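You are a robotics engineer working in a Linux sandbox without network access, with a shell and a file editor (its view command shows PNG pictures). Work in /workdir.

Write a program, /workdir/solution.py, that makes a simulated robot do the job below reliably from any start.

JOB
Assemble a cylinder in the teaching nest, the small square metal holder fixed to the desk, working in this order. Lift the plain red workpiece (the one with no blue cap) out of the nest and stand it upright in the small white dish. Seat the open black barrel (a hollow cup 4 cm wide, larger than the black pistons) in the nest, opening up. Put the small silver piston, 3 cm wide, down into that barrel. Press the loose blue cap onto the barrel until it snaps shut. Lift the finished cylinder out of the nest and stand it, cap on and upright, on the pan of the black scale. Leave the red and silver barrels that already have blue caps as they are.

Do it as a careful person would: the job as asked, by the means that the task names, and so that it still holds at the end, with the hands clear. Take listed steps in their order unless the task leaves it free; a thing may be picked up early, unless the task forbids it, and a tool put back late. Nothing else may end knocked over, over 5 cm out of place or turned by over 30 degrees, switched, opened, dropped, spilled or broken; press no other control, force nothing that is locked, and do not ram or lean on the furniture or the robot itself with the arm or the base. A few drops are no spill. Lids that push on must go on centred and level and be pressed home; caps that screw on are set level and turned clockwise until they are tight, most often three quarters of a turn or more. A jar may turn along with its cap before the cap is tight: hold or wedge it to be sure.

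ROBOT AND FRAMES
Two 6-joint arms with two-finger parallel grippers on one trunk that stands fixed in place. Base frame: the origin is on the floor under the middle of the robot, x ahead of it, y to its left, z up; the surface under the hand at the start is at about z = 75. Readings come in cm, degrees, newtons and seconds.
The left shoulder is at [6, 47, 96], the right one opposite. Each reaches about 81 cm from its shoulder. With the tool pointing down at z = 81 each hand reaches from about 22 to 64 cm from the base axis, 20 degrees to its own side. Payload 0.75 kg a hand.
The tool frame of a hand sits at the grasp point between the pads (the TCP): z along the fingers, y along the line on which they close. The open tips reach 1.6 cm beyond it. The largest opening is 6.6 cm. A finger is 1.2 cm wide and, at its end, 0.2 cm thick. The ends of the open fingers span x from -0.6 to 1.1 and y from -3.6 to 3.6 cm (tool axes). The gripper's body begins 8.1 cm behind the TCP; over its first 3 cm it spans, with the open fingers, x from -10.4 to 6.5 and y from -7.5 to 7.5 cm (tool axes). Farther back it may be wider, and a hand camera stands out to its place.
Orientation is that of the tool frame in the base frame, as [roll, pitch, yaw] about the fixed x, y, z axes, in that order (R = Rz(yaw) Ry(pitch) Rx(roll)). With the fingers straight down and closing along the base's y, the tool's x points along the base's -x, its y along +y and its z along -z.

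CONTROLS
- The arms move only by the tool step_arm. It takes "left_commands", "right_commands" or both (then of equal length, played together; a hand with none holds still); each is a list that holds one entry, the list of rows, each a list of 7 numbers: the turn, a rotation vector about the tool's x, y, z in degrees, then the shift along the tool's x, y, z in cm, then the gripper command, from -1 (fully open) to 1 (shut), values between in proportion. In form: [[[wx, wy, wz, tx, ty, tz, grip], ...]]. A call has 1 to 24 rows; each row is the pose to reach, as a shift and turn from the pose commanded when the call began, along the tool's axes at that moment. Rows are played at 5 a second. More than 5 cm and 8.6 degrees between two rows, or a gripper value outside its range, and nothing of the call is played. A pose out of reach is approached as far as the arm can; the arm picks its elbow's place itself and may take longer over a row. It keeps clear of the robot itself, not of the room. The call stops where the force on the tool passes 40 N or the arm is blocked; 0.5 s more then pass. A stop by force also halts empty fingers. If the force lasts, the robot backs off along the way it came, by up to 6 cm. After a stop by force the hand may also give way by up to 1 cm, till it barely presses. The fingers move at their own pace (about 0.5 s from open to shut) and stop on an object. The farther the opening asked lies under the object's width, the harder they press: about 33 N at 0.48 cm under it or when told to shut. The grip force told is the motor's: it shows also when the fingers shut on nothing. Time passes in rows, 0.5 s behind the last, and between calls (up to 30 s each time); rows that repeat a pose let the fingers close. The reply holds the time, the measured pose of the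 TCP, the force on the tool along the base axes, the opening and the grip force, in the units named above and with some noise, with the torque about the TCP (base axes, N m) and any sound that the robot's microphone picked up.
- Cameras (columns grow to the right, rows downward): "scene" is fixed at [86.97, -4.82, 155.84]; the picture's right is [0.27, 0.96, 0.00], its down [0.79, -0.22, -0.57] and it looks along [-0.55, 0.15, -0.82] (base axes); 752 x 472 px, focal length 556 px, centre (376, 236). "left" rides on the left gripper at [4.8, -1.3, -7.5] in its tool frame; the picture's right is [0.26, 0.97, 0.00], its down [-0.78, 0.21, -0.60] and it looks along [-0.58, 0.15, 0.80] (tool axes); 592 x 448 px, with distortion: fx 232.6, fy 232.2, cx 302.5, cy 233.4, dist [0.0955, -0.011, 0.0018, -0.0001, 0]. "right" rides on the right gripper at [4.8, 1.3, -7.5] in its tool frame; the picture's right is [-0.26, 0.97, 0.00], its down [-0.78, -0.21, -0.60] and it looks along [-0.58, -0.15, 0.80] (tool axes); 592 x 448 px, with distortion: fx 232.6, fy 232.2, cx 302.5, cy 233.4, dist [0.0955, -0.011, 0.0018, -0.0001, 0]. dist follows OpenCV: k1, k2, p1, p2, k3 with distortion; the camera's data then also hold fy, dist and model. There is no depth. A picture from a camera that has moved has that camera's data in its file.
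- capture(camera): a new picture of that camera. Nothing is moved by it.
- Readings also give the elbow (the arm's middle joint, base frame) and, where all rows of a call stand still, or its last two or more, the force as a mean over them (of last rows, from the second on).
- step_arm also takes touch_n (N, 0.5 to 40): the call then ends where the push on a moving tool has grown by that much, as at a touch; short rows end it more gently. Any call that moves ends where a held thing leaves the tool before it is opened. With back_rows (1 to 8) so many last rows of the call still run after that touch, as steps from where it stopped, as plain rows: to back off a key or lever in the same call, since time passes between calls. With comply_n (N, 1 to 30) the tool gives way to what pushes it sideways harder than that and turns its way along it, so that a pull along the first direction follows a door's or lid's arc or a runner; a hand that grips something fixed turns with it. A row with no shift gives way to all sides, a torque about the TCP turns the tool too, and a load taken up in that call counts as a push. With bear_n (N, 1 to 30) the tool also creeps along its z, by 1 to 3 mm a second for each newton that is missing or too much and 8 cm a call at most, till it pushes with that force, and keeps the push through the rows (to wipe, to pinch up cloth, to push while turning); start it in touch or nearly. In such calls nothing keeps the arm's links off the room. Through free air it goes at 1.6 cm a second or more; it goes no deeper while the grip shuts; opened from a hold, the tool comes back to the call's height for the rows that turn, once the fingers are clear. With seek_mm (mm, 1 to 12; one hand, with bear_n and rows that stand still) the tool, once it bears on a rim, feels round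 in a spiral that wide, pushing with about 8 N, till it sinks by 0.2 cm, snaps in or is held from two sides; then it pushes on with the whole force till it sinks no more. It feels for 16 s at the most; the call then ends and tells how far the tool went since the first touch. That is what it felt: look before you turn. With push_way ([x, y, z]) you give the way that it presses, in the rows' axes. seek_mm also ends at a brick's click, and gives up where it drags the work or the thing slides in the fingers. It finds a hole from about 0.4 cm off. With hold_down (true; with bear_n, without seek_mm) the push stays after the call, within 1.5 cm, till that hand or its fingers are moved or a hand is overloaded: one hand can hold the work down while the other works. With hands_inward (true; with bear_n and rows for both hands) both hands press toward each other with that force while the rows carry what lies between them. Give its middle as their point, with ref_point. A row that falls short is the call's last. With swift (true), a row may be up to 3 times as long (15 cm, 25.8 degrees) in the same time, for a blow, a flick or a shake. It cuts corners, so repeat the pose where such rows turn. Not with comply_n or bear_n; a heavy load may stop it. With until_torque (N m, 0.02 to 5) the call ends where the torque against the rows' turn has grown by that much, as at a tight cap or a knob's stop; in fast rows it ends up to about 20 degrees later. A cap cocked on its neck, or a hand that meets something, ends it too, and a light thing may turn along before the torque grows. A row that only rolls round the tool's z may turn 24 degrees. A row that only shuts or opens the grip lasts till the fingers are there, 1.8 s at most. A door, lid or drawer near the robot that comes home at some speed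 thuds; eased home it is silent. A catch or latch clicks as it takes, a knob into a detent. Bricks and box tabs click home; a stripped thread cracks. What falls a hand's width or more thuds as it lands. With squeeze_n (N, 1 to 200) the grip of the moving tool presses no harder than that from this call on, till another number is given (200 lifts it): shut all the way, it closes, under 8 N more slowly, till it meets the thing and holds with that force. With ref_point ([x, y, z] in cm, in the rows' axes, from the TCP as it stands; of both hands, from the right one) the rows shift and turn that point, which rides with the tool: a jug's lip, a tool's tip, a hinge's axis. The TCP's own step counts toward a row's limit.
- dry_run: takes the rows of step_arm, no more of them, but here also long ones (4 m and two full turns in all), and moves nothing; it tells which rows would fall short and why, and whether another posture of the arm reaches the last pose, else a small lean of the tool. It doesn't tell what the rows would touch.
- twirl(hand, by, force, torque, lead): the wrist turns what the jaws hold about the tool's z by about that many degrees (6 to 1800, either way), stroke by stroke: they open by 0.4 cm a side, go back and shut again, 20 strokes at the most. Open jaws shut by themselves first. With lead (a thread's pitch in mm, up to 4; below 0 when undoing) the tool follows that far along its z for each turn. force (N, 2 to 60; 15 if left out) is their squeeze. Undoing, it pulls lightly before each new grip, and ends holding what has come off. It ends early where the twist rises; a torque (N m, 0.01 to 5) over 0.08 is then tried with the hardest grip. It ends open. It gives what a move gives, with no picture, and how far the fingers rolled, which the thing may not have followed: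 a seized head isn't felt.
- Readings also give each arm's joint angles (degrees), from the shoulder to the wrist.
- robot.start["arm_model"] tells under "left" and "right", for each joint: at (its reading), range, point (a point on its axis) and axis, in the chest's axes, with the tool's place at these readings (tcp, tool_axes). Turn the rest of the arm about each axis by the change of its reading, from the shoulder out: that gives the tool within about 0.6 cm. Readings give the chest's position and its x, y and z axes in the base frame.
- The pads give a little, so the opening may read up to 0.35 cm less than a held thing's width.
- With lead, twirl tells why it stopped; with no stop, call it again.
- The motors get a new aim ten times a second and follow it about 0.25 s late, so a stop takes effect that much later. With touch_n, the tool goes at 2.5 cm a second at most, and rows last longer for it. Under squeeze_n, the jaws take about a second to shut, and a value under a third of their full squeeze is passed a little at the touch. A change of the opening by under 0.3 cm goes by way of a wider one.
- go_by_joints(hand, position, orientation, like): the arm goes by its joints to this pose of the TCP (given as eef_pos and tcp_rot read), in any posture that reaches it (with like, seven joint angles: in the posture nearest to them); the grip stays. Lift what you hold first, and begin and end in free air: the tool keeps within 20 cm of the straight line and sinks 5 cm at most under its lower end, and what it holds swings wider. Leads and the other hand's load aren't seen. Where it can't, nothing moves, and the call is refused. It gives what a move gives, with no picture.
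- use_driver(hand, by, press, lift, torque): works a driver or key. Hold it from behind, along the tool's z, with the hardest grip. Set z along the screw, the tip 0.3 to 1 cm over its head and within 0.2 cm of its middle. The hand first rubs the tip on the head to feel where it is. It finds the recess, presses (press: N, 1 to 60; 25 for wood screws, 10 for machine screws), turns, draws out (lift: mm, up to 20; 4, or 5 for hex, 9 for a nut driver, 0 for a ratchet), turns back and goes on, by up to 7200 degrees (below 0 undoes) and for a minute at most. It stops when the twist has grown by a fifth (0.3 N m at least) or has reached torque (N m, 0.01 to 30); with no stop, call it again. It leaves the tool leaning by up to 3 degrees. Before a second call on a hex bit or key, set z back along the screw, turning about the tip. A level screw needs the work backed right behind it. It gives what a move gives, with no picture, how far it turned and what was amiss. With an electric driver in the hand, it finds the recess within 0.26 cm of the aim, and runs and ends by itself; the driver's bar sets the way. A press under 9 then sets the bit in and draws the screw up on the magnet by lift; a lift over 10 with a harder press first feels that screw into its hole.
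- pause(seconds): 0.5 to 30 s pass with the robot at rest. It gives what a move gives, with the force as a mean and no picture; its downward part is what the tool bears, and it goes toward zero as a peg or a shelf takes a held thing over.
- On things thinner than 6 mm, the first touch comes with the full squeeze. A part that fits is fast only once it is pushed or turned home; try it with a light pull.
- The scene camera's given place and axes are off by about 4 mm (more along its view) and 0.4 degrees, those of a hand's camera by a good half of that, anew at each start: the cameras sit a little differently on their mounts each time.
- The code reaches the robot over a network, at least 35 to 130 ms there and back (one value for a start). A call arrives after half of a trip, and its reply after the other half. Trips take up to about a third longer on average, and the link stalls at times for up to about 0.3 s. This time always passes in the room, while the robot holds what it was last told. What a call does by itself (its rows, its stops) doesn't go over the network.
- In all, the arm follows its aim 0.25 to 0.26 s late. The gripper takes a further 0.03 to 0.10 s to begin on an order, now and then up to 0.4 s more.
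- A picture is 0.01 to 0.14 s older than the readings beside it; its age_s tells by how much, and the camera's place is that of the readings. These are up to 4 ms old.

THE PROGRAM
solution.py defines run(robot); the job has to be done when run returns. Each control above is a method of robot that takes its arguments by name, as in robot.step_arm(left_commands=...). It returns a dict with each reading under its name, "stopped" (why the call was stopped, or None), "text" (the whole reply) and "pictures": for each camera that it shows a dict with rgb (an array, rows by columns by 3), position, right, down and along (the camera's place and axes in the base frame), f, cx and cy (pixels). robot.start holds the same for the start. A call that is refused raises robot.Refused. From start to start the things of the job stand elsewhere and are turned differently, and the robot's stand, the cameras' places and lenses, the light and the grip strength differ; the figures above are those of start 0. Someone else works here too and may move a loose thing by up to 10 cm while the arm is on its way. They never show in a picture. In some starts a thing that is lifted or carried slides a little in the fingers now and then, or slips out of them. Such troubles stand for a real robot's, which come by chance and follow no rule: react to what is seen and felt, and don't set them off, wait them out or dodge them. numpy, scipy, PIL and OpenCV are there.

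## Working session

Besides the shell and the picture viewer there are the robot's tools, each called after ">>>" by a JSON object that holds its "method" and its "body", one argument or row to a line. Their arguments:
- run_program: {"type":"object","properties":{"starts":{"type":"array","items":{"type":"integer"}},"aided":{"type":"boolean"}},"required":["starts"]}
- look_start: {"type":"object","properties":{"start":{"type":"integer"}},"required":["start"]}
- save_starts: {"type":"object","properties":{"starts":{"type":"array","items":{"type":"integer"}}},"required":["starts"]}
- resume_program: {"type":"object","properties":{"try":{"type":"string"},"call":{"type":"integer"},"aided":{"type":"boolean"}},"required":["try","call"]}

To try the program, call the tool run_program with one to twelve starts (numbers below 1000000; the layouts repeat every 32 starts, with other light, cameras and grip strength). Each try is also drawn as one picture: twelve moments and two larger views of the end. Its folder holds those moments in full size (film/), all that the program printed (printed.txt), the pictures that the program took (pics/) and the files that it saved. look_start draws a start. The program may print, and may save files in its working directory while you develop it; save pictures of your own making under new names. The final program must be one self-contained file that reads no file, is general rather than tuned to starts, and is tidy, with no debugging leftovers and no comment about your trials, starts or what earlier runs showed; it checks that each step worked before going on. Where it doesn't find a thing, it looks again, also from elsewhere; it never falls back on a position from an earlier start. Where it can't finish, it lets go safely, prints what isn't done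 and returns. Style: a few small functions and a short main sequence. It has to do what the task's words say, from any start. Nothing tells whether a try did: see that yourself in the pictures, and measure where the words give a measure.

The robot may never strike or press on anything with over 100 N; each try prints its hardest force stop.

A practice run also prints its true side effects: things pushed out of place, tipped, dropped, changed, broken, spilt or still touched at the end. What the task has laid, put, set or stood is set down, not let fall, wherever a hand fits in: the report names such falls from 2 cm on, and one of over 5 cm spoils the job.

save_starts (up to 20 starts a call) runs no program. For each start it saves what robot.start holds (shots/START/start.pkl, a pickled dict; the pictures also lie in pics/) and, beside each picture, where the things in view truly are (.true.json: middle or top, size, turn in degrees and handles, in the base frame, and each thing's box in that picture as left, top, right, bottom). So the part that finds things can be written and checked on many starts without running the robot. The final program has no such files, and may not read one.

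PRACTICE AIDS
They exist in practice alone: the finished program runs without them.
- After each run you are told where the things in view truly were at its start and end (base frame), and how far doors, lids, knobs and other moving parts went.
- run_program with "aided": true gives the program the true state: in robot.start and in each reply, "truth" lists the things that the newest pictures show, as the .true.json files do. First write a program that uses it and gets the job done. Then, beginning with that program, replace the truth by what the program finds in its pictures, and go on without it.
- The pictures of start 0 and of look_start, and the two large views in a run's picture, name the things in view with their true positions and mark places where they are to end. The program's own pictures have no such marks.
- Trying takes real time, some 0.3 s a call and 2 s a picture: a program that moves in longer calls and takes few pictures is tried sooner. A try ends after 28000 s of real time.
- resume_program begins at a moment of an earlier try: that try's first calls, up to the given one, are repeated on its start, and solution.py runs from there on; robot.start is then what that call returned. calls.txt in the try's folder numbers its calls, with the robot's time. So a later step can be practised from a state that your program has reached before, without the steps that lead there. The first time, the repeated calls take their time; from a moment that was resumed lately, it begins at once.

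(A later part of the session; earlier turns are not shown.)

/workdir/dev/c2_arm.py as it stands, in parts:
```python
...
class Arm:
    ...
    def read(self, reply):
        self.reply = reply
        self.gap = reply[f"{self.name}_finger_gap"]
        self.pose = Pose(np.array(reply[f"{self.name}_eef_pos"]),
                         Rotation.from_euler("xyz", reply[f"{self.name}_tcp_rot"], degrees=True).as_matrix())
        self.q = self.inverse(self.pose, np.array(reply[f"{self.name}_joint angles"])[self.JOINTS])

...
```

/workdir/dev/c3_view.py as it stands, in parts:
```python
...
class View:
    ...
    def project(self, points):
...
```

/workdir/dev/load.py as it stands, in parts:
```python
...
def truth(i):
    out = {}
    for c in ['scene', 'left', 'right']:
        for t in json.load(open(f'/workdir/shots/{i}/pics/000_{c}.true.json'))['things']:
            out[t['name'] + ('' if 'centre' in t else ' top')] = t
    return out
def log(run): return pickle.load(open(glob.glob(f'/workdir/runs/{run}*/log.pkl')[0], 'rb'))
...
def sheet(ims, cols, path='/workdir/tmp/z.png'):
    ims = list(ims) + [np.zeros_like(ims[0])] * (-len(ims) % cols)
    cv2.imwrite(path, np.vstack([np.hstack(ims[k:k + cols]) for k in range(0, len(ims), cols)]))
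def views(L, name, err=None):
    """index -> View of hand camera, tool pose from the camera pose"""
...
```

```bash
cd /workdir; cat dev/c3_view.py dev/hook.py dev/build.sh dev/load.py
```

```text
# ---------------------------------------------------------------- pictures

def camera_pose(picture):
    return Pose(np.array(picture["position"], float),
                turn(rotvec(np.column_stack([picture[k] for k in ("right", "down", "along")]))))


def sample(image, pixels):
    """The image's values at an array of pixel positions."""
    flat = np.clip(pixels, -1e4, 1e4).astype(np.float32).reshape(-1, pixels.shape[-2], 2)
    values = cv2.remap(image, flat, None, cv2.INTER_CUBIC, borderMode=cv2.BORDER_REPLICATE)
    return values.reshape(pixels.shape[:-1] + image.shape[2:])


class View:
    """A picture with its camera's model and, for a hand's camera, what stands in front of it."""

    def __init__(self, picture, tool=None, gap=OPEN):
        self.picture, self.pose, self.tool, self.gap = picture, camera_pose(picture), tool, gap
        rgb = picture["rgb"].astype(np.float32)
        grey = rgb.min(2)
        low, high = np.percentile(grey, [85, 97])
        self.rgb = rgb / rgb[(grey >= low) & (grey <= high)].mean(0)      # the desk is white
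        self.grain = 0.004 + np.median(np.linalg.norm(np.diff(cv2.blur(self.rgb, (1, 3)), axis=1), axis=2))
        self.blockers = []

    def project(self, points):
        c, q = self.picture, self.pose.inv @ points
        x, y = np.moveaxis(np.clip(q[..., :2] / np.maximum(q[..., 2:], 0.01), -2, 2), -1, 0)
        k1, k2, p1, p2, k3 = c.get("dist", np.zeros(5))
        r2 = x * x + y * y
        gain = 1 + r2 * (k1 + r2 * (k2 + r2 * k3))
        return np.stack([(x * gain + 2 * p1 * x * y + p2 * (r2 + 2 * x * x)) * c["f"] + c["cx"],
                         (y * gain + p1 * (r2 + 2 * y * y) + 2 * p2 * x * y) * c.get("fy", c["f"]) + c["cy"]], -1)

    def shows(self, points, margin=0.12):
        """Which points lie in the picture and not behind the fingers or what they hold."""
        pixels = self.project(points)
        shown = ((pixels > 3) & (pixels < np.array(self.rgb.shape[1::-1]) - 4)).all(-1)
        if self.tool is not None:
            rays = points - self.pose.p
            reach = np.linalg.norm(rays, axis=-1, keepdims=True)
            depths = np.minimum(np.arange(3.0, 13.0, 0.15), reach - 2 * margin)
            along = self.pose.p + (rays / reach)[..., None, :] * depths[..., None]
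            shown &= ~in_fingers(self.tool.inv @ along, self.gap, margin).any(-1)
            for part, pose in self.blockers:
                shown &= ~part.contains(pose.inv @ along, margin).any(-1)
        return shown

    def edges(self, points, tangents, reach):
        """For each point of an outline, the nearby edge: its pixel, its normal and how clear it is."""
        pixels = self.project(points)
        along = unit(self.project(points + 0.01 * tangents) - pixels + 1e-9)
        normals = along[:, ::-1] * [1, -1]
        offsets = np.arange(-reach - 1.25, reach + 1.3, 0.25)
        line = pixels[:, None] + offsets[:, None] * normals[:, None]
        profile = sum(sample(self.rgb, line + side * along[:, None]) for side in (-1, 0, 1)) / 3
        step = np.linalg.norm(profile[:, 6:] - profile[:, :-6], axis=2)
        offsets, rows = offsets[3:-3], np.arange(len(step))
        peak = (step[:, 2:-2] >= step[:, 1:-3]) & (step[:, 2:-2] >= step[:, 3:-1])
        best = np.argmax(peak * step[:, 2:-2] * (1 - 0.6 * (offsets[2:-2] / reach) ** 2), 1) + 2
        left, top, right = (step[rows, best + k] for k in (-2, 0, 2))
        shift = offsets[best] + np.clip((right - left) / np.maximum(4 * (2 * top - left - right), 1e-6), -0.25, 0.25)
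        return pixels + shift[:, None] * normals, normals, peak.any(1) * np.clip((top / self.grain - 1.5) / 4, 0, 1)


def fit(view, outline, pose, shift=3.0, tilt=6.0, reaches=(5, 3.5, 2.5, 1.5, 1.5)):
    """Fit an outline to the picture's edges, starting from pose, which is good to about shift
    and tilt. Returns the pose and the share of the outline that lies on an edge."""
    guess, doubt = pose, np.r_[np.broadcast_to(shift, 3), np.broadcast_to(tilt, 3)]
    for reach in reaches:
        local, tangents = outline(pose.inv @ view.pose.p)
        shown = view.shows(pose @ local)
        if shown.sum() < 0.25 * len(local):
            return pose, 0.0
        local, tangents = local[shown], tangents[shown]
        found, normals, trust = view.edges(pose @ local, tangents @ pose.R.T, reach)

        def misses(p):
            return ((view.project(p @ local) - found) * normals).sum(1)

        def nudged(d):
            return Pose(pose.p + d[:3], turn(d[3:]) @ pose.R)

        for _ in range(4):
            miss = misses(pose)
            slope = np.array([(misses(nudged(d)) - miss) / 0.01 for d in 0.01 * np.eye(6)]).T
            weight = trust / (1 + (miss / (0.25 * reach)) ** 2) / (0.6 * reach) ** 2
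            drift = np.r_[pose.p - guess.p, rotvec(pose.R @ guess.R.T)]
            pose = nudged(-np.linalg.solve(slope.T @ (slope * weight[:, None]) + np.diag(doubt ** -2.0),
                                           slope.T @ (weight * miss) + drift / doubt ** 2))
    return pose, np.mean(np.sqrt(trust) / (1 + (misses(pose) / 0.6) ** 4))


def lines(*corners, spacing=0.15):
    """Points and tangents along the straight lines from corner to corner."""
    points, tangents = [], []
    for a, b in zip(np.array(corners[:-1], float), np.array(corners[1:], float)):
        count = max(2, round(np.linalg.norm(b - a) / spacing))
        points.append(a + (b - a) * np.linspace(0, 1, count + 2)[1:-1, None])
        tangents.append(np.tile(unit(b - a), (count, 1)))
    return np.vstack(points), np.vstack(tangents)


def joined(pieces):
    return tuple(np.vstack(column) for column in zip(*pieces))


def finger_outline(_):
    """The outline of the open fingertips, tool frame."""
    return joined(piece for side in ([1, 1, 1], [1, -1, 1]) for piece in (
        lines(*np.array([[-1.08, 3.555, -0.9], [-0.16, 3.3, 1.6], [0.8, 3.3, 1.6]]) * side, spacing=0.1),
        lines(*np.array([[0.8, 3.576, 1.6], [1.19, 4.472, -0.4]]) * side, spacing=0.1)))


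def calibrate(arm):
    """Find from the open fingertips how far the hand's camera sits off its given place."""
    view = arm.look()
    plain = View({**view.picture, "rgb": arm.backdrop})
    points, tangents = finger_outline(None)
    outward = unit(plain.project(arm.pose @ (points + 0.01 * tangents)) - plain.project(arm.pose @ points))
    outward = 2 * outward[:, ::-1] * [1, -1] * np.sign(points[:, 1:2])
    shifts = grid(*[np.arange(-0.8, 0.81, 0.08)] * 3).reshape(-1, 1, 3)
    pixels, light = plain.project(arm.pose @ (points + shifts)), np.log(plain.rgb.max(2) + 0.1)
    score = np.abs(np.clip(sample(light, pixels + outward) - sample(light, pixels - outward), -0.7, 0.7).mean(1))
    guess = Pose(arm.pose @ shifts[np.argmax(score), 0], arm.pose.R)
    tool, share = fit(plain, finger_outline, guess, 0.5, 0.05, (3, 2, 1.5))
    if share > 0.7:
        arm.mount_error = -(arm.pose.inv @ tool.p)
    return share


# ---------------------------------------------------------------- the parts

@dataclass
class Part:
    """A round part. Its pose is that of the middle of its underside, z along its axis."""
    name: str
    colour: str
    bodies: list        # stacked cylinders: radius, from, to
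    rims: list          # circles that show as edges: radius, height, arc from and to (0 far, 180 near)
    face: tuple         # radius and height of its large upper face
    width: float        # where it is gripped
    pinch: float        # height at which it is gripped

    @property
    def height(self):
        return self.bodies[-1][2]

    def contains(self, points, margin):
        radius, z = np.hypot(points[..., 0], points[..., 1]), points[..., 2]
        return np.any([(radius < r + margin) & (z > low - margin) & (z < high + margin)
                       for r, low, high in self.bodies], 0)

    def outline(self, eye):
        """The edges that show from the point eye."""
        far, distance, pieces = np.arctan2(-eye[1], -eye[0]), np.hypot(eye[0], eye[1]), []
        for radius, z, first, last in self.rims:
            arc = np.radians(np.arange(first + 2, last, 5 / np.sqrt(radius)))
            a = far + np.r_[arc, -arc]
            pieces.append((np.c_[radius * np.cos(a), radius * np.sin(a), z + 0 * a], np.c_[-np.sin(a), np.cos(a), 0 * a]))
        for radius, low, high in self.bodies:
            for side in (-1, 1) if high - low > 0.7 and distance > 2 * radius else ():
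                a = far + side * np.arccos(-radius / distance)
                x, y = radius * np.cos(a), radius * np.sin(a)
                pieces.append(lines([x, y, low], [x, y, high - 0.1]))
        return joined(pieces)


WORKPIECE = Part("red workpiece", "red", [(2.0, 0, 2.5)],
                 [(1.98, 2.48, 0, 100), (2.0, 0, 110, 180), (1.27, 2.5, 0, 180)], (2.0, 2.5), 4.0, 1.9)
BARREL = Part("black barrel", "black", [(2.0, 0, 2.5)],
              [(2.0, 2.5, 0, 180), (1.5, 2.5, 0, 180), (2.0, 0, 110, 180)], (2.0, 2.5), 4.0, 1.9)
PISTON = Part("silver piston", "silver", [(1.47, 0, 0.45), (0.32, 0.45, 2.0)],
              [(1.47, 0.45, 10, 180), (0.32, 2.0, 0, 180)], (1.47, 0.45), 0.64, 1.6)
CAP = Part("loose blue cap", "blue", [(1.48, 0, 0.3), (1.97, 0.3, 1.1)],
           [(1.97, 1.1, 0, 180), (0.42, 1.1, 0, 180), (1.97, 0.3, 110, 180)], (1.97, 1.1), 3.95, 1.15)


def colour_map(rgb, colour):
    """How much each pixel has that colour, from 0 to 1."""
    r, g, b = np.moveaxis(rgb, -1, 0)
    most, least = rgb.max(-1), rgb.min(-1)
    value = {"red": lambda: ((r - np.maximum(g, b)) / (r + 0.1) - 0.2) / 0.2,
             "blue": lambda: ((b - r) / (b + 0.1) - 0.2) / 0.15,
             "yellow": lambda: ((np.minimum(r, g) - b) / (r + 0.1) - 0.2) / 0.2,
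             "black": lambda: np.minimum((0.5 - most) / 0.2, (0.16 - most + least) / 0.06),
             "silver": lambda: np.minimum((least - 0.25) / 0.15, (0.3 - (most - least) / (most + 0.1)) / 0.12)}
    return np.clip(value[colour](), 0, 1)


CELL = 0.125


def plan_view(view, z, middle, reach):
    """The picture as seen from above, on the level z: its points and their colours."""
    steps = np.arange(-reach, reach, CELL)
    points = grid(middle[0] + steps, middle[1] + steps, [z])[:, :, 0]
    return points, sample(view.rgb, view.project(points))


def outline_match(rgb, points, tangents):
    """For each place in a plan view, how well a flat outline around it lies on edges."""
    smooth = cv2.GaussianBlur(rgb, (0, 0), 0.8)
    dx, dy = np.gradient(smooth, axis=(0, 1))
    xx, yy, xy = (dx * dx).sum(2), (dy * dy).sum(2), (dx * dy).sum(2)
    size = xx + yy + (0.04 * (0.3 + smooth.mean(2))) ** 2
    half = int(np.abs(points[:, :2]).max() / CELL) + 2
    cells = tuple((np.round(points[:, :2] / CELL).astype(int) + half).T)
    tx, ty, score = tangents[:, 0], tangents[:, 1], 0
    for edges, weights in (((xx - yy) / size, ty * ty - tx * tx), (2 * xy / size, -2 * tx * ty)):
        kernel = np.zeros((2 * half + 1,) * 2, np.float32)
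        np.add.at(kernel, cells, weights / len(points))
        score = score + cv2.filter2D(edges, -1, kernel)
    return score


def ring_mean(image, inner, outer):
    steps = np.arange(-int(outer / CELL), int(outer / CELL) + 1) * CELL
    radius = np.linalg.norm(grid(steps, steps), axis=-1)
    kernel = ((radius >= inner) & (radius <= outer)).astype(np.float32)
    return cv2.filter2D(image, -1, kernel / kernel.sum())


def peaks(score, count):
    """Cells of the highest separate maxima."""
    tops = np.argwhere(score == cv2.dilate(score, np.ones((15, 15))))
    return [tuple(cell) for cell in tops[np.argsort(-score[tuple(tops.T)])[:count]]]


def spot(view, part, levels, middle, reach, count=4):
    """Places where the part may stand upright on one of the levels: (score, pose), best first."""
    radius, height = part.face
    a, places = np.linspace(0, 2 * np.pi, 120, endpoint=False), []
    ring = radius * np.c_[np.cos(a), np.sin(a)], np.c_[-np.sin(a), np.cos(a)]
    for level in levels:
        points, rgb = plan_view(view, level + height, middle, reach)
        score = ring_mean(colour_map(rgb, part.colour), 0, radius - 0.15) * outline_match(rgb, *ring)
        places += [(score[cell], Pose(points[cell] - height * UP)) for cell in peaks(score, 2 * count)]
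    places = [place for place in places if view.shows(place[1].p + height * UP, -0.1)]
    return sorted(places, key=lambda place: -place[0])[:count]


# ---------------- dev hooks
import pickle as _pk, time as _t
LOG = []
class Spy:
    def __init__(s, robot):
        s._r = robot; s.start = robot.start; s.Refused = robot.Refused; s.truth = robot.start.get("truth")
        if "RESUME" in globals():
            import glob
            old = _pk.load(open(glob.glob(f"/workdir/runs/{RESUME[0]}*/log.pkl")[0], "rb"))
            s.start = dict(old[0]["r"]); s.now = robot.pause(seconds=0.5)
        LOG.append(dict(call="start", kw={}, r=dict(s.start)))
    def __getattr__(s, name):
        f = getattr(s._r, name)
        def g(**kw):
            r = f(**kw)
            if "truth" in r: s.truth = r["truth"]
            LOG.append(dict(call=name, kw=kw, r=dict(r)))
            return r
        return g
    def true(s, name, key="centre"):
        return [t for t in s.truth if t["name"] == name and key in t]
def note(*a):
    NOTES.write(f"[{len(LOG) - 1}] " + " ".join(str(np.round(x, 2)) if isinstance(x, (np.ndarray, float, np.floating)) else str(x) for x in a) + "\n"); NOTES.flush()
def dev(main):
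    def run(robot):
        global NOTES
        NOTES = open("notes.txt", "w")
        np.set_printoptions(suppress=True, linewidth=200)
        try: main(Spy(robot))
        finally: _pk.dump(LOG, open("log.pkl", "wb"))
    return run
#!/bin/bash
cd /workdir; cat dev/c[0-9]_*.py dev/hook.py "$@" > solution.py; python3 -m py_compile solution.py
import glob, pickle, json, sys
for _f in sorted(glob.glob('/workdir/dev/c[0-9]_*.py')): exec(compile(open(_f).read(), _f, 'exec'))
np.set_printoptions(suppress=True, linewidth=200)
def start(i): return pickle.load(open(f'/workdir/shots/{i}/start.pkl', 'rb'))
def truth(i):
    out = {}
    for c in ['scene', 'left', 'right']:
        for t in json.load(open(f'/workdir/shots/{i}/pics/000_{c}.true.json'))['things']:
            out[t['name'] + ('' if 'centre' in t else ' top')] = t
    return out
def log(run): return pickle.load(open(glob.glob(f'/workdir/runs/{run}*/log.pkl')[0], 'rb'))
def draw(view, items, box=None, k=3, gamma=0.8, size=70, text=None):
    """items: list of (outline, pose)"""
    pts = [view.project((pose @ o(pose.inv @ view.pose.p)[0])[view.shows(pose @ o(pose.inv @ view.pose.p)[0])]) for o, pose in items]
    c = view.project(items[0][1].p + items[0][1].axis) if box is None else np.array(box)
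    x, y = (c - size).astype(int)
    im = cv2.copyMakeBorder(view.picture['rgb'], 400, 400, 400, 400, 0)[y + 400:y + 400 + 2 * size, x + 400:x + 400 + 2 * size, ::-1]
    im = cv2.resize((255 * (im / 255) ** gamma).astype('uint8'), None, fx=k, fy=k, interpolation=cv2.INTER_CUBIC)
    for P, col in zip(pts, [(0, 255, 0), (255, 0, 255), (0, 255, 255)] * 3):
        for q in P: cv2.circle(im, tuple((((q - [x, y] + .5) * k - .5) * 16).round().astype(int)), 12, col, -1, cv2.LINE_AA, 4)
    if text: cv2.putText(im, text, (3, 16), 0, 0.55, (0, 0, 255), 2)
    return im
def sheet(ims, cols, path='/workdir/tmp/z.png'):
    ims = list(ims) + [np.zeros_like(ims[0])] * (-len(ims) % cols)
    cv2.imwrite(path, np.vstack([np.hstack(ims[k:k + cols]) for k in range(0, len(ims), cols)]))
def views(L, name, err=None):
    """index -> View of hand camera, tool pose from the camera pose"""
    class Rb: start = L[0]['r']
    arm = Arm(Rb, name); out = {}; gap = OPEN
    for i, l in enumerate(L):
        gap = l['r'].get(name + '_finger_gap', gap)
        if l['call'] == 'capture' and l['kw']['camera'] == name:
            pic = l['r']['pictures'][name]
            v = View(pic, camera_pose(pic) @ arm.mount.inv, gap); v.truth = l['r'].get('truth')
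            if err is not None: v.pose = v.pose + v.tool.R @ np.array(err)
            out[i] = v
    return out
```

```bash
cd /workdir; cat dev/x_common.py dev/e3.py dev/e4.py; ls runs 2>/dev/null; ls -d */
```

```text
def heading_of(arm, p):
    d = p - arm.shoulder
    return np.degrees(np.arctan2(d[1], d[0]))

def grasp_pose(part, pose, heading, lean):
    R = swing(UP, pose.axis) @ leaning(heading, lean)
    return Pose(pose.p + part.pinch * pose.axis - R @ PINCH, R)

def travel(arm, pose, z=88):
    a = arm.pose + UP * max(0, z - arm.pose.p[2]); b = pose + UP * max(0, z - pose.p[2])
    arm.move(a, b, pose)

def measure(view, part, guess, reach=3.0):
    c = spot(view, part, guess.p[2] + np.arange(-0.8, 0.9, 0.4), guess.p, reach + 2.5, 6)
    return max((fit(view, part.outline, p) for _, p in c), key=lambda f: f[1])

def pick(arm, part, p, lean, heading=None):
    heading = heading_of(arm, p) if heading is None else heading
    pose = Pose(np.array(p, float))
    arm.opening = OPEN
    travel(arm, grasp_pose(part, pose, heading, lean) + 5.5 * UP)
    if arm.mount_error is None:
        note("cal", calibrate(arm), arm.mount_error)
    pose, share = measure(arm.look(), part, pose)
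    note(part.name, pose.p, np.degrees(pose.axis[:2]), share)
    arm.opening = min(OPEN, part.width + 1.6)
    for h in (3.0, 1.2, 0):
        goal = grasp_pose(part, pose, heading, lean) + h * pose.axis
        arm.settle(goal, 0.3 if h else 0.08)
        new, share = fit(arm.look(), part.outline, pose, 0.5, 3.0)
        note(" h", h, "miss", arm.pose @ PINCH - goal @ PINCH, new.p, np.degrees(new.axis[:2]), share, arm.lead.ravel())
        if h: pose = new
    held = arm.pose.inv @ pose
    arm.grip(0)
    note("gap", arm.gap, arm.reply[arm.name + "_gripper_force"])
    v = arm.look()
    arm.move(arm.pose + 4 * UP, pace=1.0)
    v = arm.look()
    new, share = fit(v, part.outline, arm.pose @ held, 0.3, 4.0)
    note("held", held.p, (arm.pose.inv @ new).p, held.axis, (arm.pose.inv @ new).axis, share, arm.robot.true({"red": "red workpiece", "black": "black cylinder barrel", "silver": "silver piston", "blue": "blue barrel cap"}[part.colour]))
    return arm.pose.inv @ new, pose.axis

def tool_for(held, p, axis, heading):
    lean = angle(-held.axis, UP)
    R = swing(UP, axis) @ leaning(heading, lean)
    R = swing(R @ held.axis, axis) @ R
    return Pose(p - R @ held.p, R)

def put(arm, part, held, p, axis=UP, heading=None):
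    heading = heading_of(arm, p) if heading is None else heading
    goal = tool_for(held, np.array(p, float), axis, heading)
    travel(arm, goal + 5 * UP); arm.look()
    arm.settle(goal + 2.5 * UP, 0.2); arm.look()
    arm.settle(goal + 0.8 * UP, 0.15); arm.look()
    arm.move(goal + -0.6 * UP, pace=0.5, learn=False)
    note("put", arm.pose.p - goal.p, arm.reply[arm.name + "_ft_force"])
    arm.look()
    arm.grip(part.width + 1.2)
    arm.move(arm.pose + 4.5 * UP, pace=1.0); v = arm.look()
    return v
def main(robot):
    arm = Arm(robot, "right")
    nest = np.array(robot.true("teaching nest on the desk", "top")[0]["top"])
    dish = np.array(robot.true("white weighing dish", "top")[0]["top"])
    foot = lambda n: np.array([*robot.true(n)[0]["centre"][:2], robot.true(n)[0]["foot_top_z"][0]])
    wp, barrel, piston = foot("red workpiece"), foot("black cylinder barrel"), foot("silver piston")
    arm.look()
    held, axis = pick(arm, WORKPIECE, wp, 22)
    put(arm, WORKPIECE, held, dish)
    note(robot.true("red workpiece"))
    held, axis = pick(arm, BARREL, barrel, 22)
    v = put(arm, BARREL, held, nest + [-.1, .2, 0])
    note(robot.true("black cylinder barrel"))
    held, axis = pick(arm, PISTON, piston, 36)
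    goal = tool_for(held, nest + 2.5 * UP, UP, heading_of(arm, nest))
    travel(arm, goal + 3 * UP)
    v = arm.look()
run = dev(main)
RESUME = ("004", 58)
def main(robot):
    arm = Arm(robot, "right"); arm.read(robot.now); arm.mount_error = np.array([-.11, -.04, -.16])
    nest = np.array([48.4, -1.2, 78.7])
    held, axis = pick(arm, PISTON, [59.7, -3.5, 75.4], 36)
    hd = heading_of(arm, nest)
    goal = tool_for(held, nest + 2.5 * UP, UP, hd)
    travel(arm, goal + 3.5 * UP)
    v = arm.look(); v.blockers = [(PISTON, arm.pose @ held)]
    barrel, share = measure(v, BARREL, Pose(nest)); note("barrel", barrel.p, np.degrees(barrel.axis[:2]), share)
    for h in (2.0, 1.2, 0.6, 0.3):
        goal = tool_for(held, barrel @ [0, 0, 2.5 + h], barrel.axis, hd)
        arm.settle(goal, 0.1 if h > 0.5 else 0.05)
        v = arm.look()
        piston, s1 = fit(v, PISTON.outline, arm.pose @ held, 0.2, 3); held = arm.pose.inv @ piston
        v.blockers = [(PISTON, piston)]
        barrel, s2 = fit(v, BARREL.outline, barrel, 0.2, 1.5)
        note(h, "held", held.p, s1, "barrel", barrel.p, np.degrees(barrel.axis[:2]), s2, "rel", (barrel.inv @ piston).p, np.degrees((barrel.inv @ piston).axis[:2]), "miss", arm.pose @ PINCH - goal @ PINCH)
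    robot.capture(camera="scene")
    note(robot.true("silver piston"), robot.true("black cylinder barrel"))
    for h in (-0.2, -0.6, -1.0):
        goal = tool_for(held, barrel @ [0, 0, 2.5 + h], barrel.axis, hd)
        arm.move(goal, pace=0.3, learn=False); arm.look()
        note(h, "miss", arm.pose @ PINCH - goal @ PINCH, [(t["centre"], t["tilt"]) for t in robot.true("silver piston") + robot.true("black cylinder barrel")])
    arm.grip(1.3); arm.look()
    arm.move(arm.pose + 4 * UP, pace=0.5); arm.look()
    note([(t["centre"], t["tilt"]) for t in robot.true("silver piston") + robot.true("black cylinder barrel")])
run = dev(main)
002_start5
003_start5
004_start5
005_start5
__pycache__/
dev/
pics/
runs/
shots/
start0/
tmp/
```

View /workdir/start0/pics/000_scene.png

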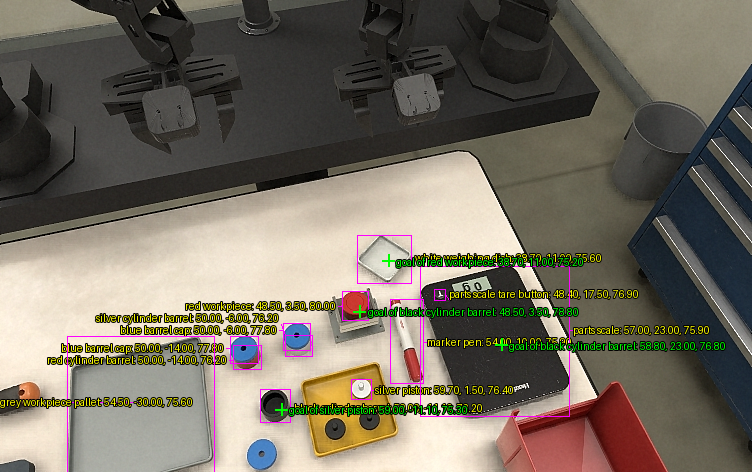

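```bash
cd /workdir; cat runs/005_start5/notes.txt; ls runs/005_start5 runs/005_start5/pics; cat runs/004_start5/notes.txt | cut -c1-260; python3 -c "
exec(open('dev/load.py').read())
for k,v in truth(0).items(): print(k, {a:b for a,b in v.items() if a not in('name','box')})
"
```

```text
[3] silver piston [59.78 -3.21 75.27] [-0.92 -0.97] 0.74
[5]  h 3.0 miss [-0.07  0.03  0.08] [59.53 -3.33 75.54] [-1.83 -1.69] 0.62 [ 0.15 -0.47  0.14  0.41  0.15  0.25 -0.19 -2.7  -0.6  -0.2  -0.71 -0.36]
[7]  h 1.2 miss [-0.12 -0.08 -0.08] [59.48 -3.4  75.57] [-2.32 -1.72] 0.71 [ 0.15 -0.37 -0.09  0.41  0.15  0.02 -0.19 -2.7  -0.6  -0.2  -0.68 -0.36]
[14]  h 0 miss [-0.13  0.09  0.01] [59.51 -3.36 75.54] [-2.99 -2.26] 0.69 [ 0.2  -0.5  -0.24 -0.09  0.07  0.32 -0.19 -2.98 -0.6  -0.19 -0.55  0.22]
[15] gap 0.65 33.2
[18] held [ 1.21 -0.16  2.44] [1.2  0.02 2.48] [-0.59  0.   -0.81] [-0.58  0.   -0.81] 0.84 [{'name': 'silver piston', 'centre': [59.7, -3.3, 80.5], 'size': [3.0, 3.0, 2.0], 'yaw': -89.0, 'tilt': 0, 'foot_top_z': [79.5, 81.5]}]
[20] barrel [48.2  -1.14 78.74] [ 0.08 -0.35] 0.73
[24] 2.0 held [1.22 0.01 2.46] 0.83 barrel [48.23 -1.1  78.72] [-0.43 -1.  ] 0.64 rel [-0.03  0.    4.57] [0.75 1.18] miss [-0.02  0.02  0.03]
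[26] 1.2 held [1.22 0.01 2.45] 0.86 barrel [48.21 -1.12 78.74] [-0.41 -0.9 ] 0.66 rel [-0.03  0.03  3.62] [0.07 0.05] miss [-0.04  0.03 -0.08]
[29] 0.6 held [ 1.21 -0.01  2.48] 0.86 barrel [48.22 -1.13 78.76] [-0.42 -0.77] 0.63 rel [-0.07  0.12  3.08] [-0.2  -0.15] miss [-0.09  0.1   0.03]
[34] 0.3 held [ 1.2  -0.01  2.51] 0.87 barrel [48.28 -1.13 78.74] [-0.47 -1.  ] 0.65 rel [-0.07  0.04  2.8 ] [-0.17  0.01] miss [-0.04  0.01 -0.  ]
[35] [{'name': 'silver piston', 'centre': [48.4, -1.2, 82.5], 'size': [3.0, 3.0, 2.0], 'yaw': -81.0, 'tilt': 2, 'foot_top_z': [81.4, 83.5]}] [{'name': 'black cylinder barrel', 'centre': [48.3, -1.4, 80.0], 'size': [4.0, 4.0, 2.5], 'yaw': -78.0, 'tilt': 0, 'foot_top_z': [78.8, 81.3]}]
[37] -0.2 miss [0.04 0.15 0.37] [([48.5, -1.1, 82.3], 2), ([48.4, -1.3, 80.0], 0)]
[39] -0.6 miss [0.19 0.27 0.75] [([48.7, -1.0, 82.3], 1), ([48.5, -1.2, 80.1], 1)]
[41] -1.0 miss [0.24 0.32 1.15] [([48.7, -0.9, 82.3], 1), ([48.5, -1.2, 80.1], 1)]
[45] [([48.6, -1.2, 80.2], 0), ([48.6, -1.2, 80.0], 0)]
runs/005_start5:
calls.txt
film
film.png
log.pkl
notes.txt
pics
printed.txt
solution.py

runs/005_start5/pics:
071_right.json
071_right.png
076_right.json
076_right.png
079_right.json
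079_right.png
081_right.json
081_right.png
090_right.json
090_right.png
092_right.json
092_right.png
095_right.json
095_right.png
097_right.json
097_right.png
102_right.json
102_right.png
104_right.json
104_right.png
108_right.json
108_right.png
114_right.json
114_right.png
115_scene.json
115_scene.png
117_right.json
117_right.png
119_right.json
119_right.png
121_right.json
121_right.png
124_right.json
124_right.png
126_right.json
126_right.png
[4] cal 1.0 [-0.11 -0.04 -0.16]
[5] red workpiece [48.56 -1.32 78.59] [0.37 0.04] 0.88
[7]  h 3.0 miss [ 0.1  -0.   -0.07] [48.53 -1.33 78.67] [0.26 0.23] 0.83 [ 0.16 -0.45 -0.1   0.36  0.15  0.07 -0.15 -2.7  -0.45 -0.2  -0.41 -0.2 ]
[9]  h 1.2 miss [-0.02  0.2   0.2 ] [48.51 -1.34 78.7 ] [0.47 0.53] 0.84 [ 0.11 -0.41  0.    0.36  0.15  0.   -0.15 -2.7  -0.45 -0.21 -0.4  -0.2 ]
[16]  h 0 miss [-0.    0.1   0.25] [48.51 -1.37 78.72] [0.34 0.57] 0.81 [ 0.11  0.24  0.27  0.2   0.08  0.1  -0.17 -2.7  -0.38 -0.15 -0.43 -0.2 ]
[17] gap 3.85 32.9
[20] held [ 1.18 -0.08  3.06] [ 1.15 -0.04  3.06] [-0.38  0.   -0.93] [-0.37  0.01 -0.93] 0.92 [{'name': 'red workpiece', 'centre': [48.3, -1.6, 83.5], 'size': [4.0, 4.0, 2.5], 'yaw': -90.0, 'tilt': 1, 'foot_top_z': [82.2, 84.8]}]
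[29] put [0.13 0.24 0.08] [0.3, 0.9, 1.9]
[33] [{'name': 'red workpiece', 'centre': [33.0, 2.3, 76.6], 'size': [4.0, 4.0, 2.5], 'yaw': -75.0, 'tilt': 0, 'foot_top_z': [75.4, 77.9]}]
[36] black barrel [ 56.79 -17.47  74.72] [8.48 2.82] 0.64
[38]  h 3.0 miss [-0.13 -0.06 -0.1 ] [ 56.78 -17.55  74.73] [9.64 4.01] 0.69 [ 0.14 -0.23 -0.15  0.22  0.34  0.23 -0.23 -2.75 -0.96 -0.12 -0.17 -0.1 ]
[40]  h 1.2 miss [-0.09  0.11  0.  ] [ 56.75 -17.54  74.83] [9.34 3.71] 0.64 [ 0.12 -0.13 -0.15  0.22  0.47  0.33 -0.23 -2.75 -1.13 -0.27 -0.17 -0.1 ]
[43]  h 0 miss [-0.01  0.02 -0.05] [ 56.74 -17.53  74.88] [8.11 3.19] 0.66 [ 0.12 -0.27 -0.19  0.27  0.56  0.1  -0.23 -2.75 -1.16 -0.22 -0.1  -0.03]
[44] gap 3.89 32.8
[47] held [ 1.   -0.02  2.81] [ 0.99 -0.06  2.76] [-0.38 -0.   -0.93] [-0.35 -0.   -0.94] 0.61 [{'name': 'black cylinder barrel', 'centre': [56.8, -17.7, 80.2], 'size': [4.0, 4.0, 2.5], 'yaw': -97.0, 'tilt': 0, 'foot_top_z': [79.0, 81.5]}]
[54] put [0.13 0.13 0.09] [-4.7, -6.3, 1.3]
[58] [{'name': 'black cylinder barrel', 'centre': [48.3, -1.4, 80.0], 'size': [4.0, 4.0, 2.5], 'yaw': -78.0, 'tilt': 0, 'foot_top_z': [78.8, 81.3]}]
[60] silver piston [60.03 -3.32 75.18] [-1.81 -1.06] 0.74
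red workpiece {'centre': [48.5, 3.5, 80.0], 'size': [4.0, 4.0, 2.5], 'yaw': -90.0, 'tilt': 0, 'foot_top_z': [78.8, 81.3]}
white weighing dish top {'top': [38.7, 11.0, 75.2], 'size': [5.8, 5.8], 'yaw': -53.0}
black cylinder barrel {'centre': [59.0, -11.1, 76.2], 'size': [4.0, 4.0, 2.5], 'yaw': -79.0, 'tilt': 0, 'foot_top_z': [75.0, 77.5]}
teaching nest on the desk top {'top': [48.5, 3.5, 78.8], 'size': [4.6, 4.6], 'yaw': -90.0}
silver piston {'centre': [59.7, 1.5, 76.4], 'size': [3.0, 3.0, 2.0], 'yaw': -90.0, 'tilt': 0, 'foot_top_z': [75.4, 77.4]}
black cylinder barrel top {'top': [59.0, -11.1, 75.3], 'size': [3.0, 3.0], 'yaw': -79.0}
parts scale pan top {'top': [58.8, 23.0, 76.8], 'size': [14.6, 14.0], 'yaw': -90.0}
white weighing dish {'centre': [38.7, 11.0, 75.6], 'size': [7.0, 7.0, 1.2], 'yaw': -53.0, 'tilt': 0, 'foot_top_z': [75.0, 76.2]}
parts scale tare button {'centre': [48.4, 17.5, 76.9], 'handles': [[48.4, 17.5, 77.1]], 'moves': 'slides', 'axis': [0.0, 0.0, -1.0], 'now': -0.0, 'shut_open': [0.0, 0.2]}
blue barrel cap {'centre': [50.0, -6.0, 77.8], 'size': [3.9, 3.9, 1.1], 'yaw': -90.0, 'tilt': 0, 'foot_top_z': [77.2, 78.3]}
marker pen {'centre': [54.0, 10.0, 75.9], 'size': [13.5, 2.0, 1.8], 'yaw': -2.0, 'tilt': 0, 'foot_top_z': [75.0, 76.8]}
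red cylinder barrel {'centre': [50.0, -14.0, 76.2], 'size': [4.0, 4.0, 2.5], 'yaw': -90.0, 'tilt': 0, 'foot_top_z': [75.0, 77.5]}
silver cylinder barrel {'centre': [50.0, -6.0, 76.2], 'size': [4.0, 4.0, 2.5], 'yaw': -90.0, 'tilt': 0, 'foot_top_z': [75.0, 77.5]}
parts scale {'centre': [57.0, 23.0, 75.9], 'size': [17.0, 22.0, 1.8], 'yaw': -90.0, 'tilt': 0, 'foot_top_z': [75.0, 76.8]}
grey workpiece pallet {'centre': [54.5, -30.0, 75.6], 'size': [19.0, 19.0, 1.2], 'yaw': -90.0, 'tilt': 0, 'foot_top_z': [75.0, 76.2]}
```

```bash
cd /workdir; cat > tmp/b1.py <<'E'
exec(open('dev/load.py').read())
L=log('005'); V=views(L,'right',[-.11,-.04,-.16])
print(list(V))
ims=[]
for i in [7,14,16,18,26,34]:
    v=V[i]
    t=[t for t in v.truth if t['name']=='silver piston'][0]
    c=v.project(np.array(t['centre']))
    x,y=(c-60).astype(int)
    im=v.picture['rgb'][y:y+120,x:x+120,::-1]
    ims.append(cv2.resize(im,None,fx=5,fy=5,interpolation=cv2.INTER_CUBIC))
sheet(ims,3)
E
python3 tmp/b1.py
```

```text
[3, 5, 7, 14, 16, 18, 20, 24, 26, 29, 34, 37, 39, 41, 43, 45]
```

View /workdir/tmp/z.png

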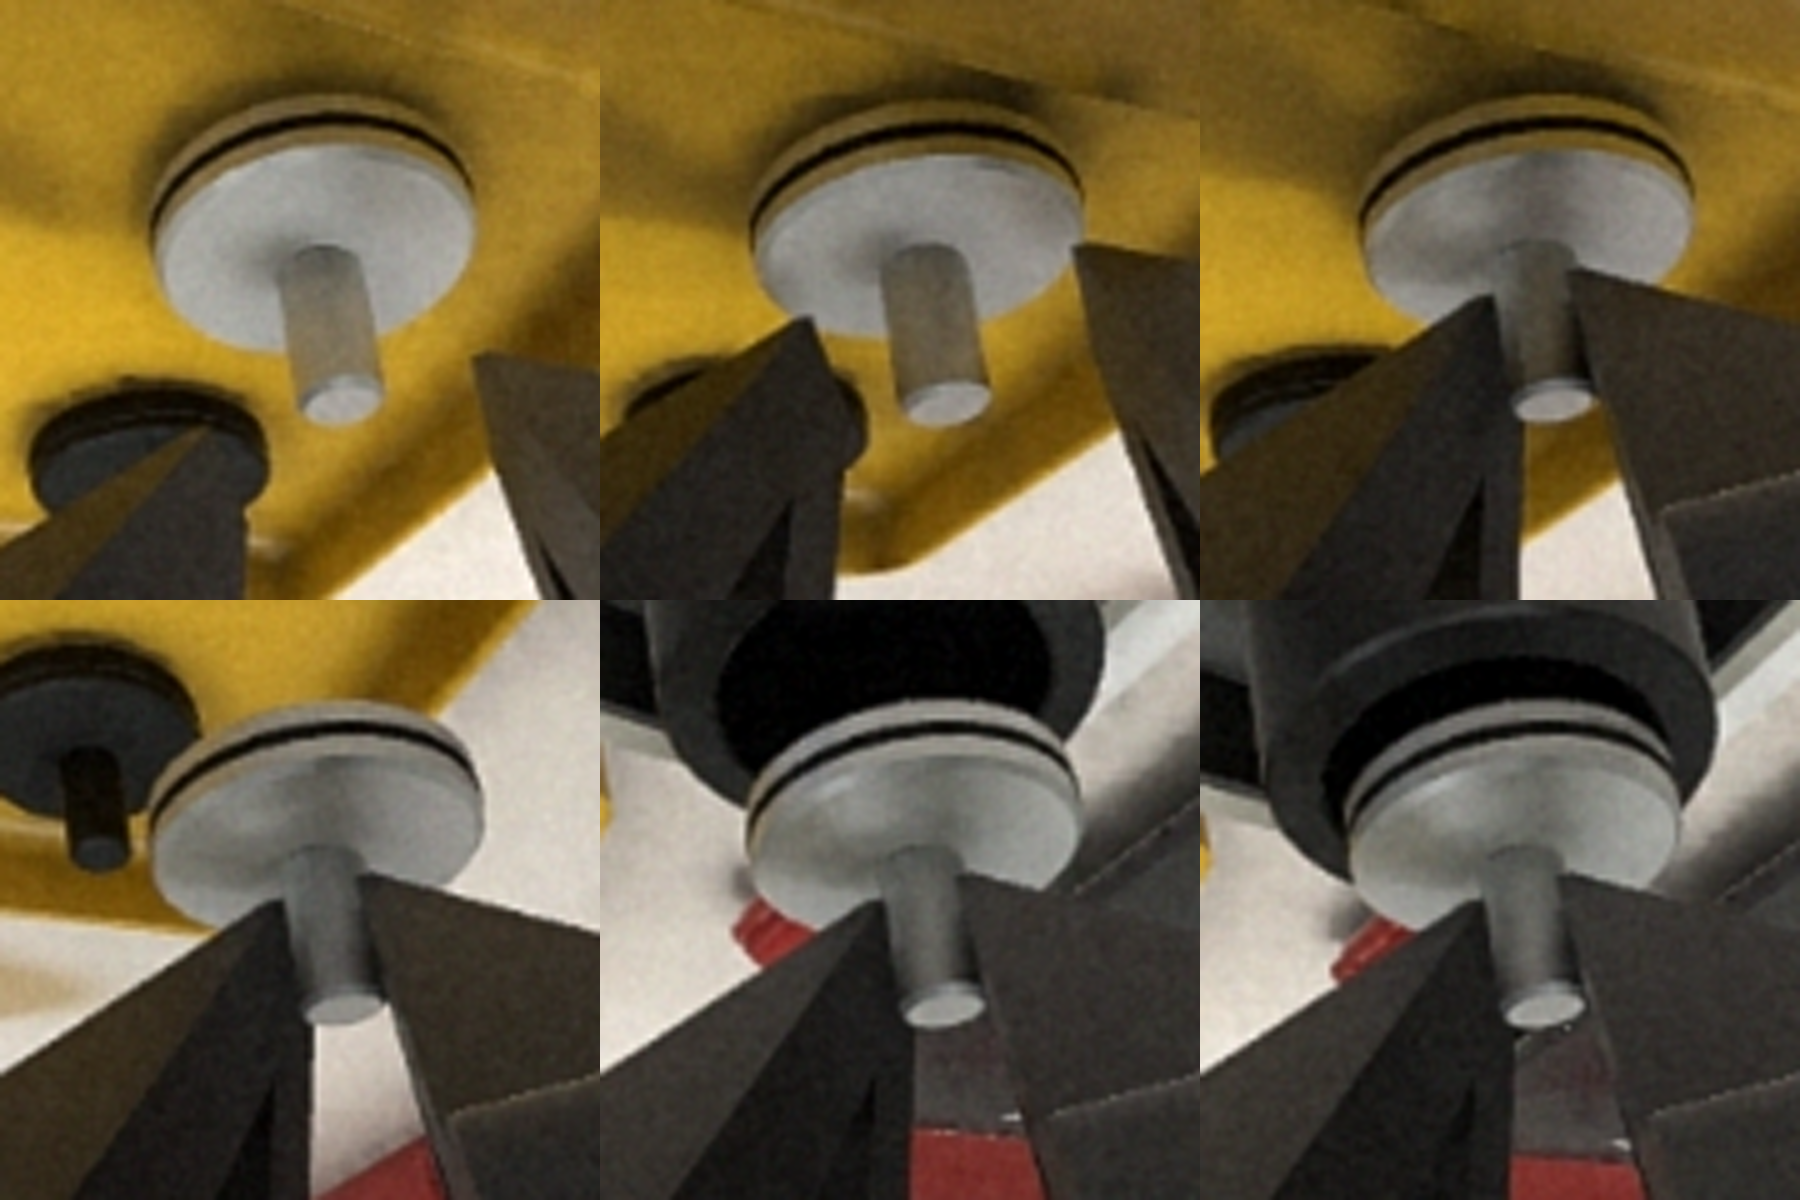

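```bash
cd /workdir; cat > tmp/b2.py <<'E'
exec(open('dev/load.py').read())
L=log('004'); V=views(L,'right',[-.11,-.04,-.16])
print(list(V))
ims=[]
def crop(v,p,s=75,k=4,g=0.55):
    c=v.project(np.array(p))
    x,y=(c-s).astype(int)
    im=cv2.copyMakeBorder(v.picture['rgb'],200,200,200,200,0)[y+200:y+200+2*s,x+200:x+200+2*s,::-1]
    return cv2.resize((255*(im/255)**g).astype('uint8'),None,fx=k,fy=k,interpolation=cv2.INTER_CUBIC)
for i in [36,40,47,58]:
    v=V[i]
    t=[t for t in v.truth if t['name']=='black cylinder barrel' and 'centre' in t][0]
    ims.append(crop(v,t['centre']))
L=log('005'); V=views(L,'right',[-.11,-.04,-.16])
for i in [20,45]:
    v=V[i]
    t=[t for t in v.truth if t['name']=='black cylinder barrel' and 'centre' in t][0]
    ims.append(crop(v,t['centre']))
sheet(ims,3)
E
python3 tmp/b2.py; tail -3 runs/005_start5/calls.txt | cut -c1-200
```

```text
[1, 4, 5, 7, 9, 16, 18, 20, 22, 25, 28, 30, 33, 36, 38, 40, 43, 45, 47, 49, 51, 53, 55, 58, 60]
102 136.5 s capture
103 139.9 s step_arm
104 139.9 s capture
```

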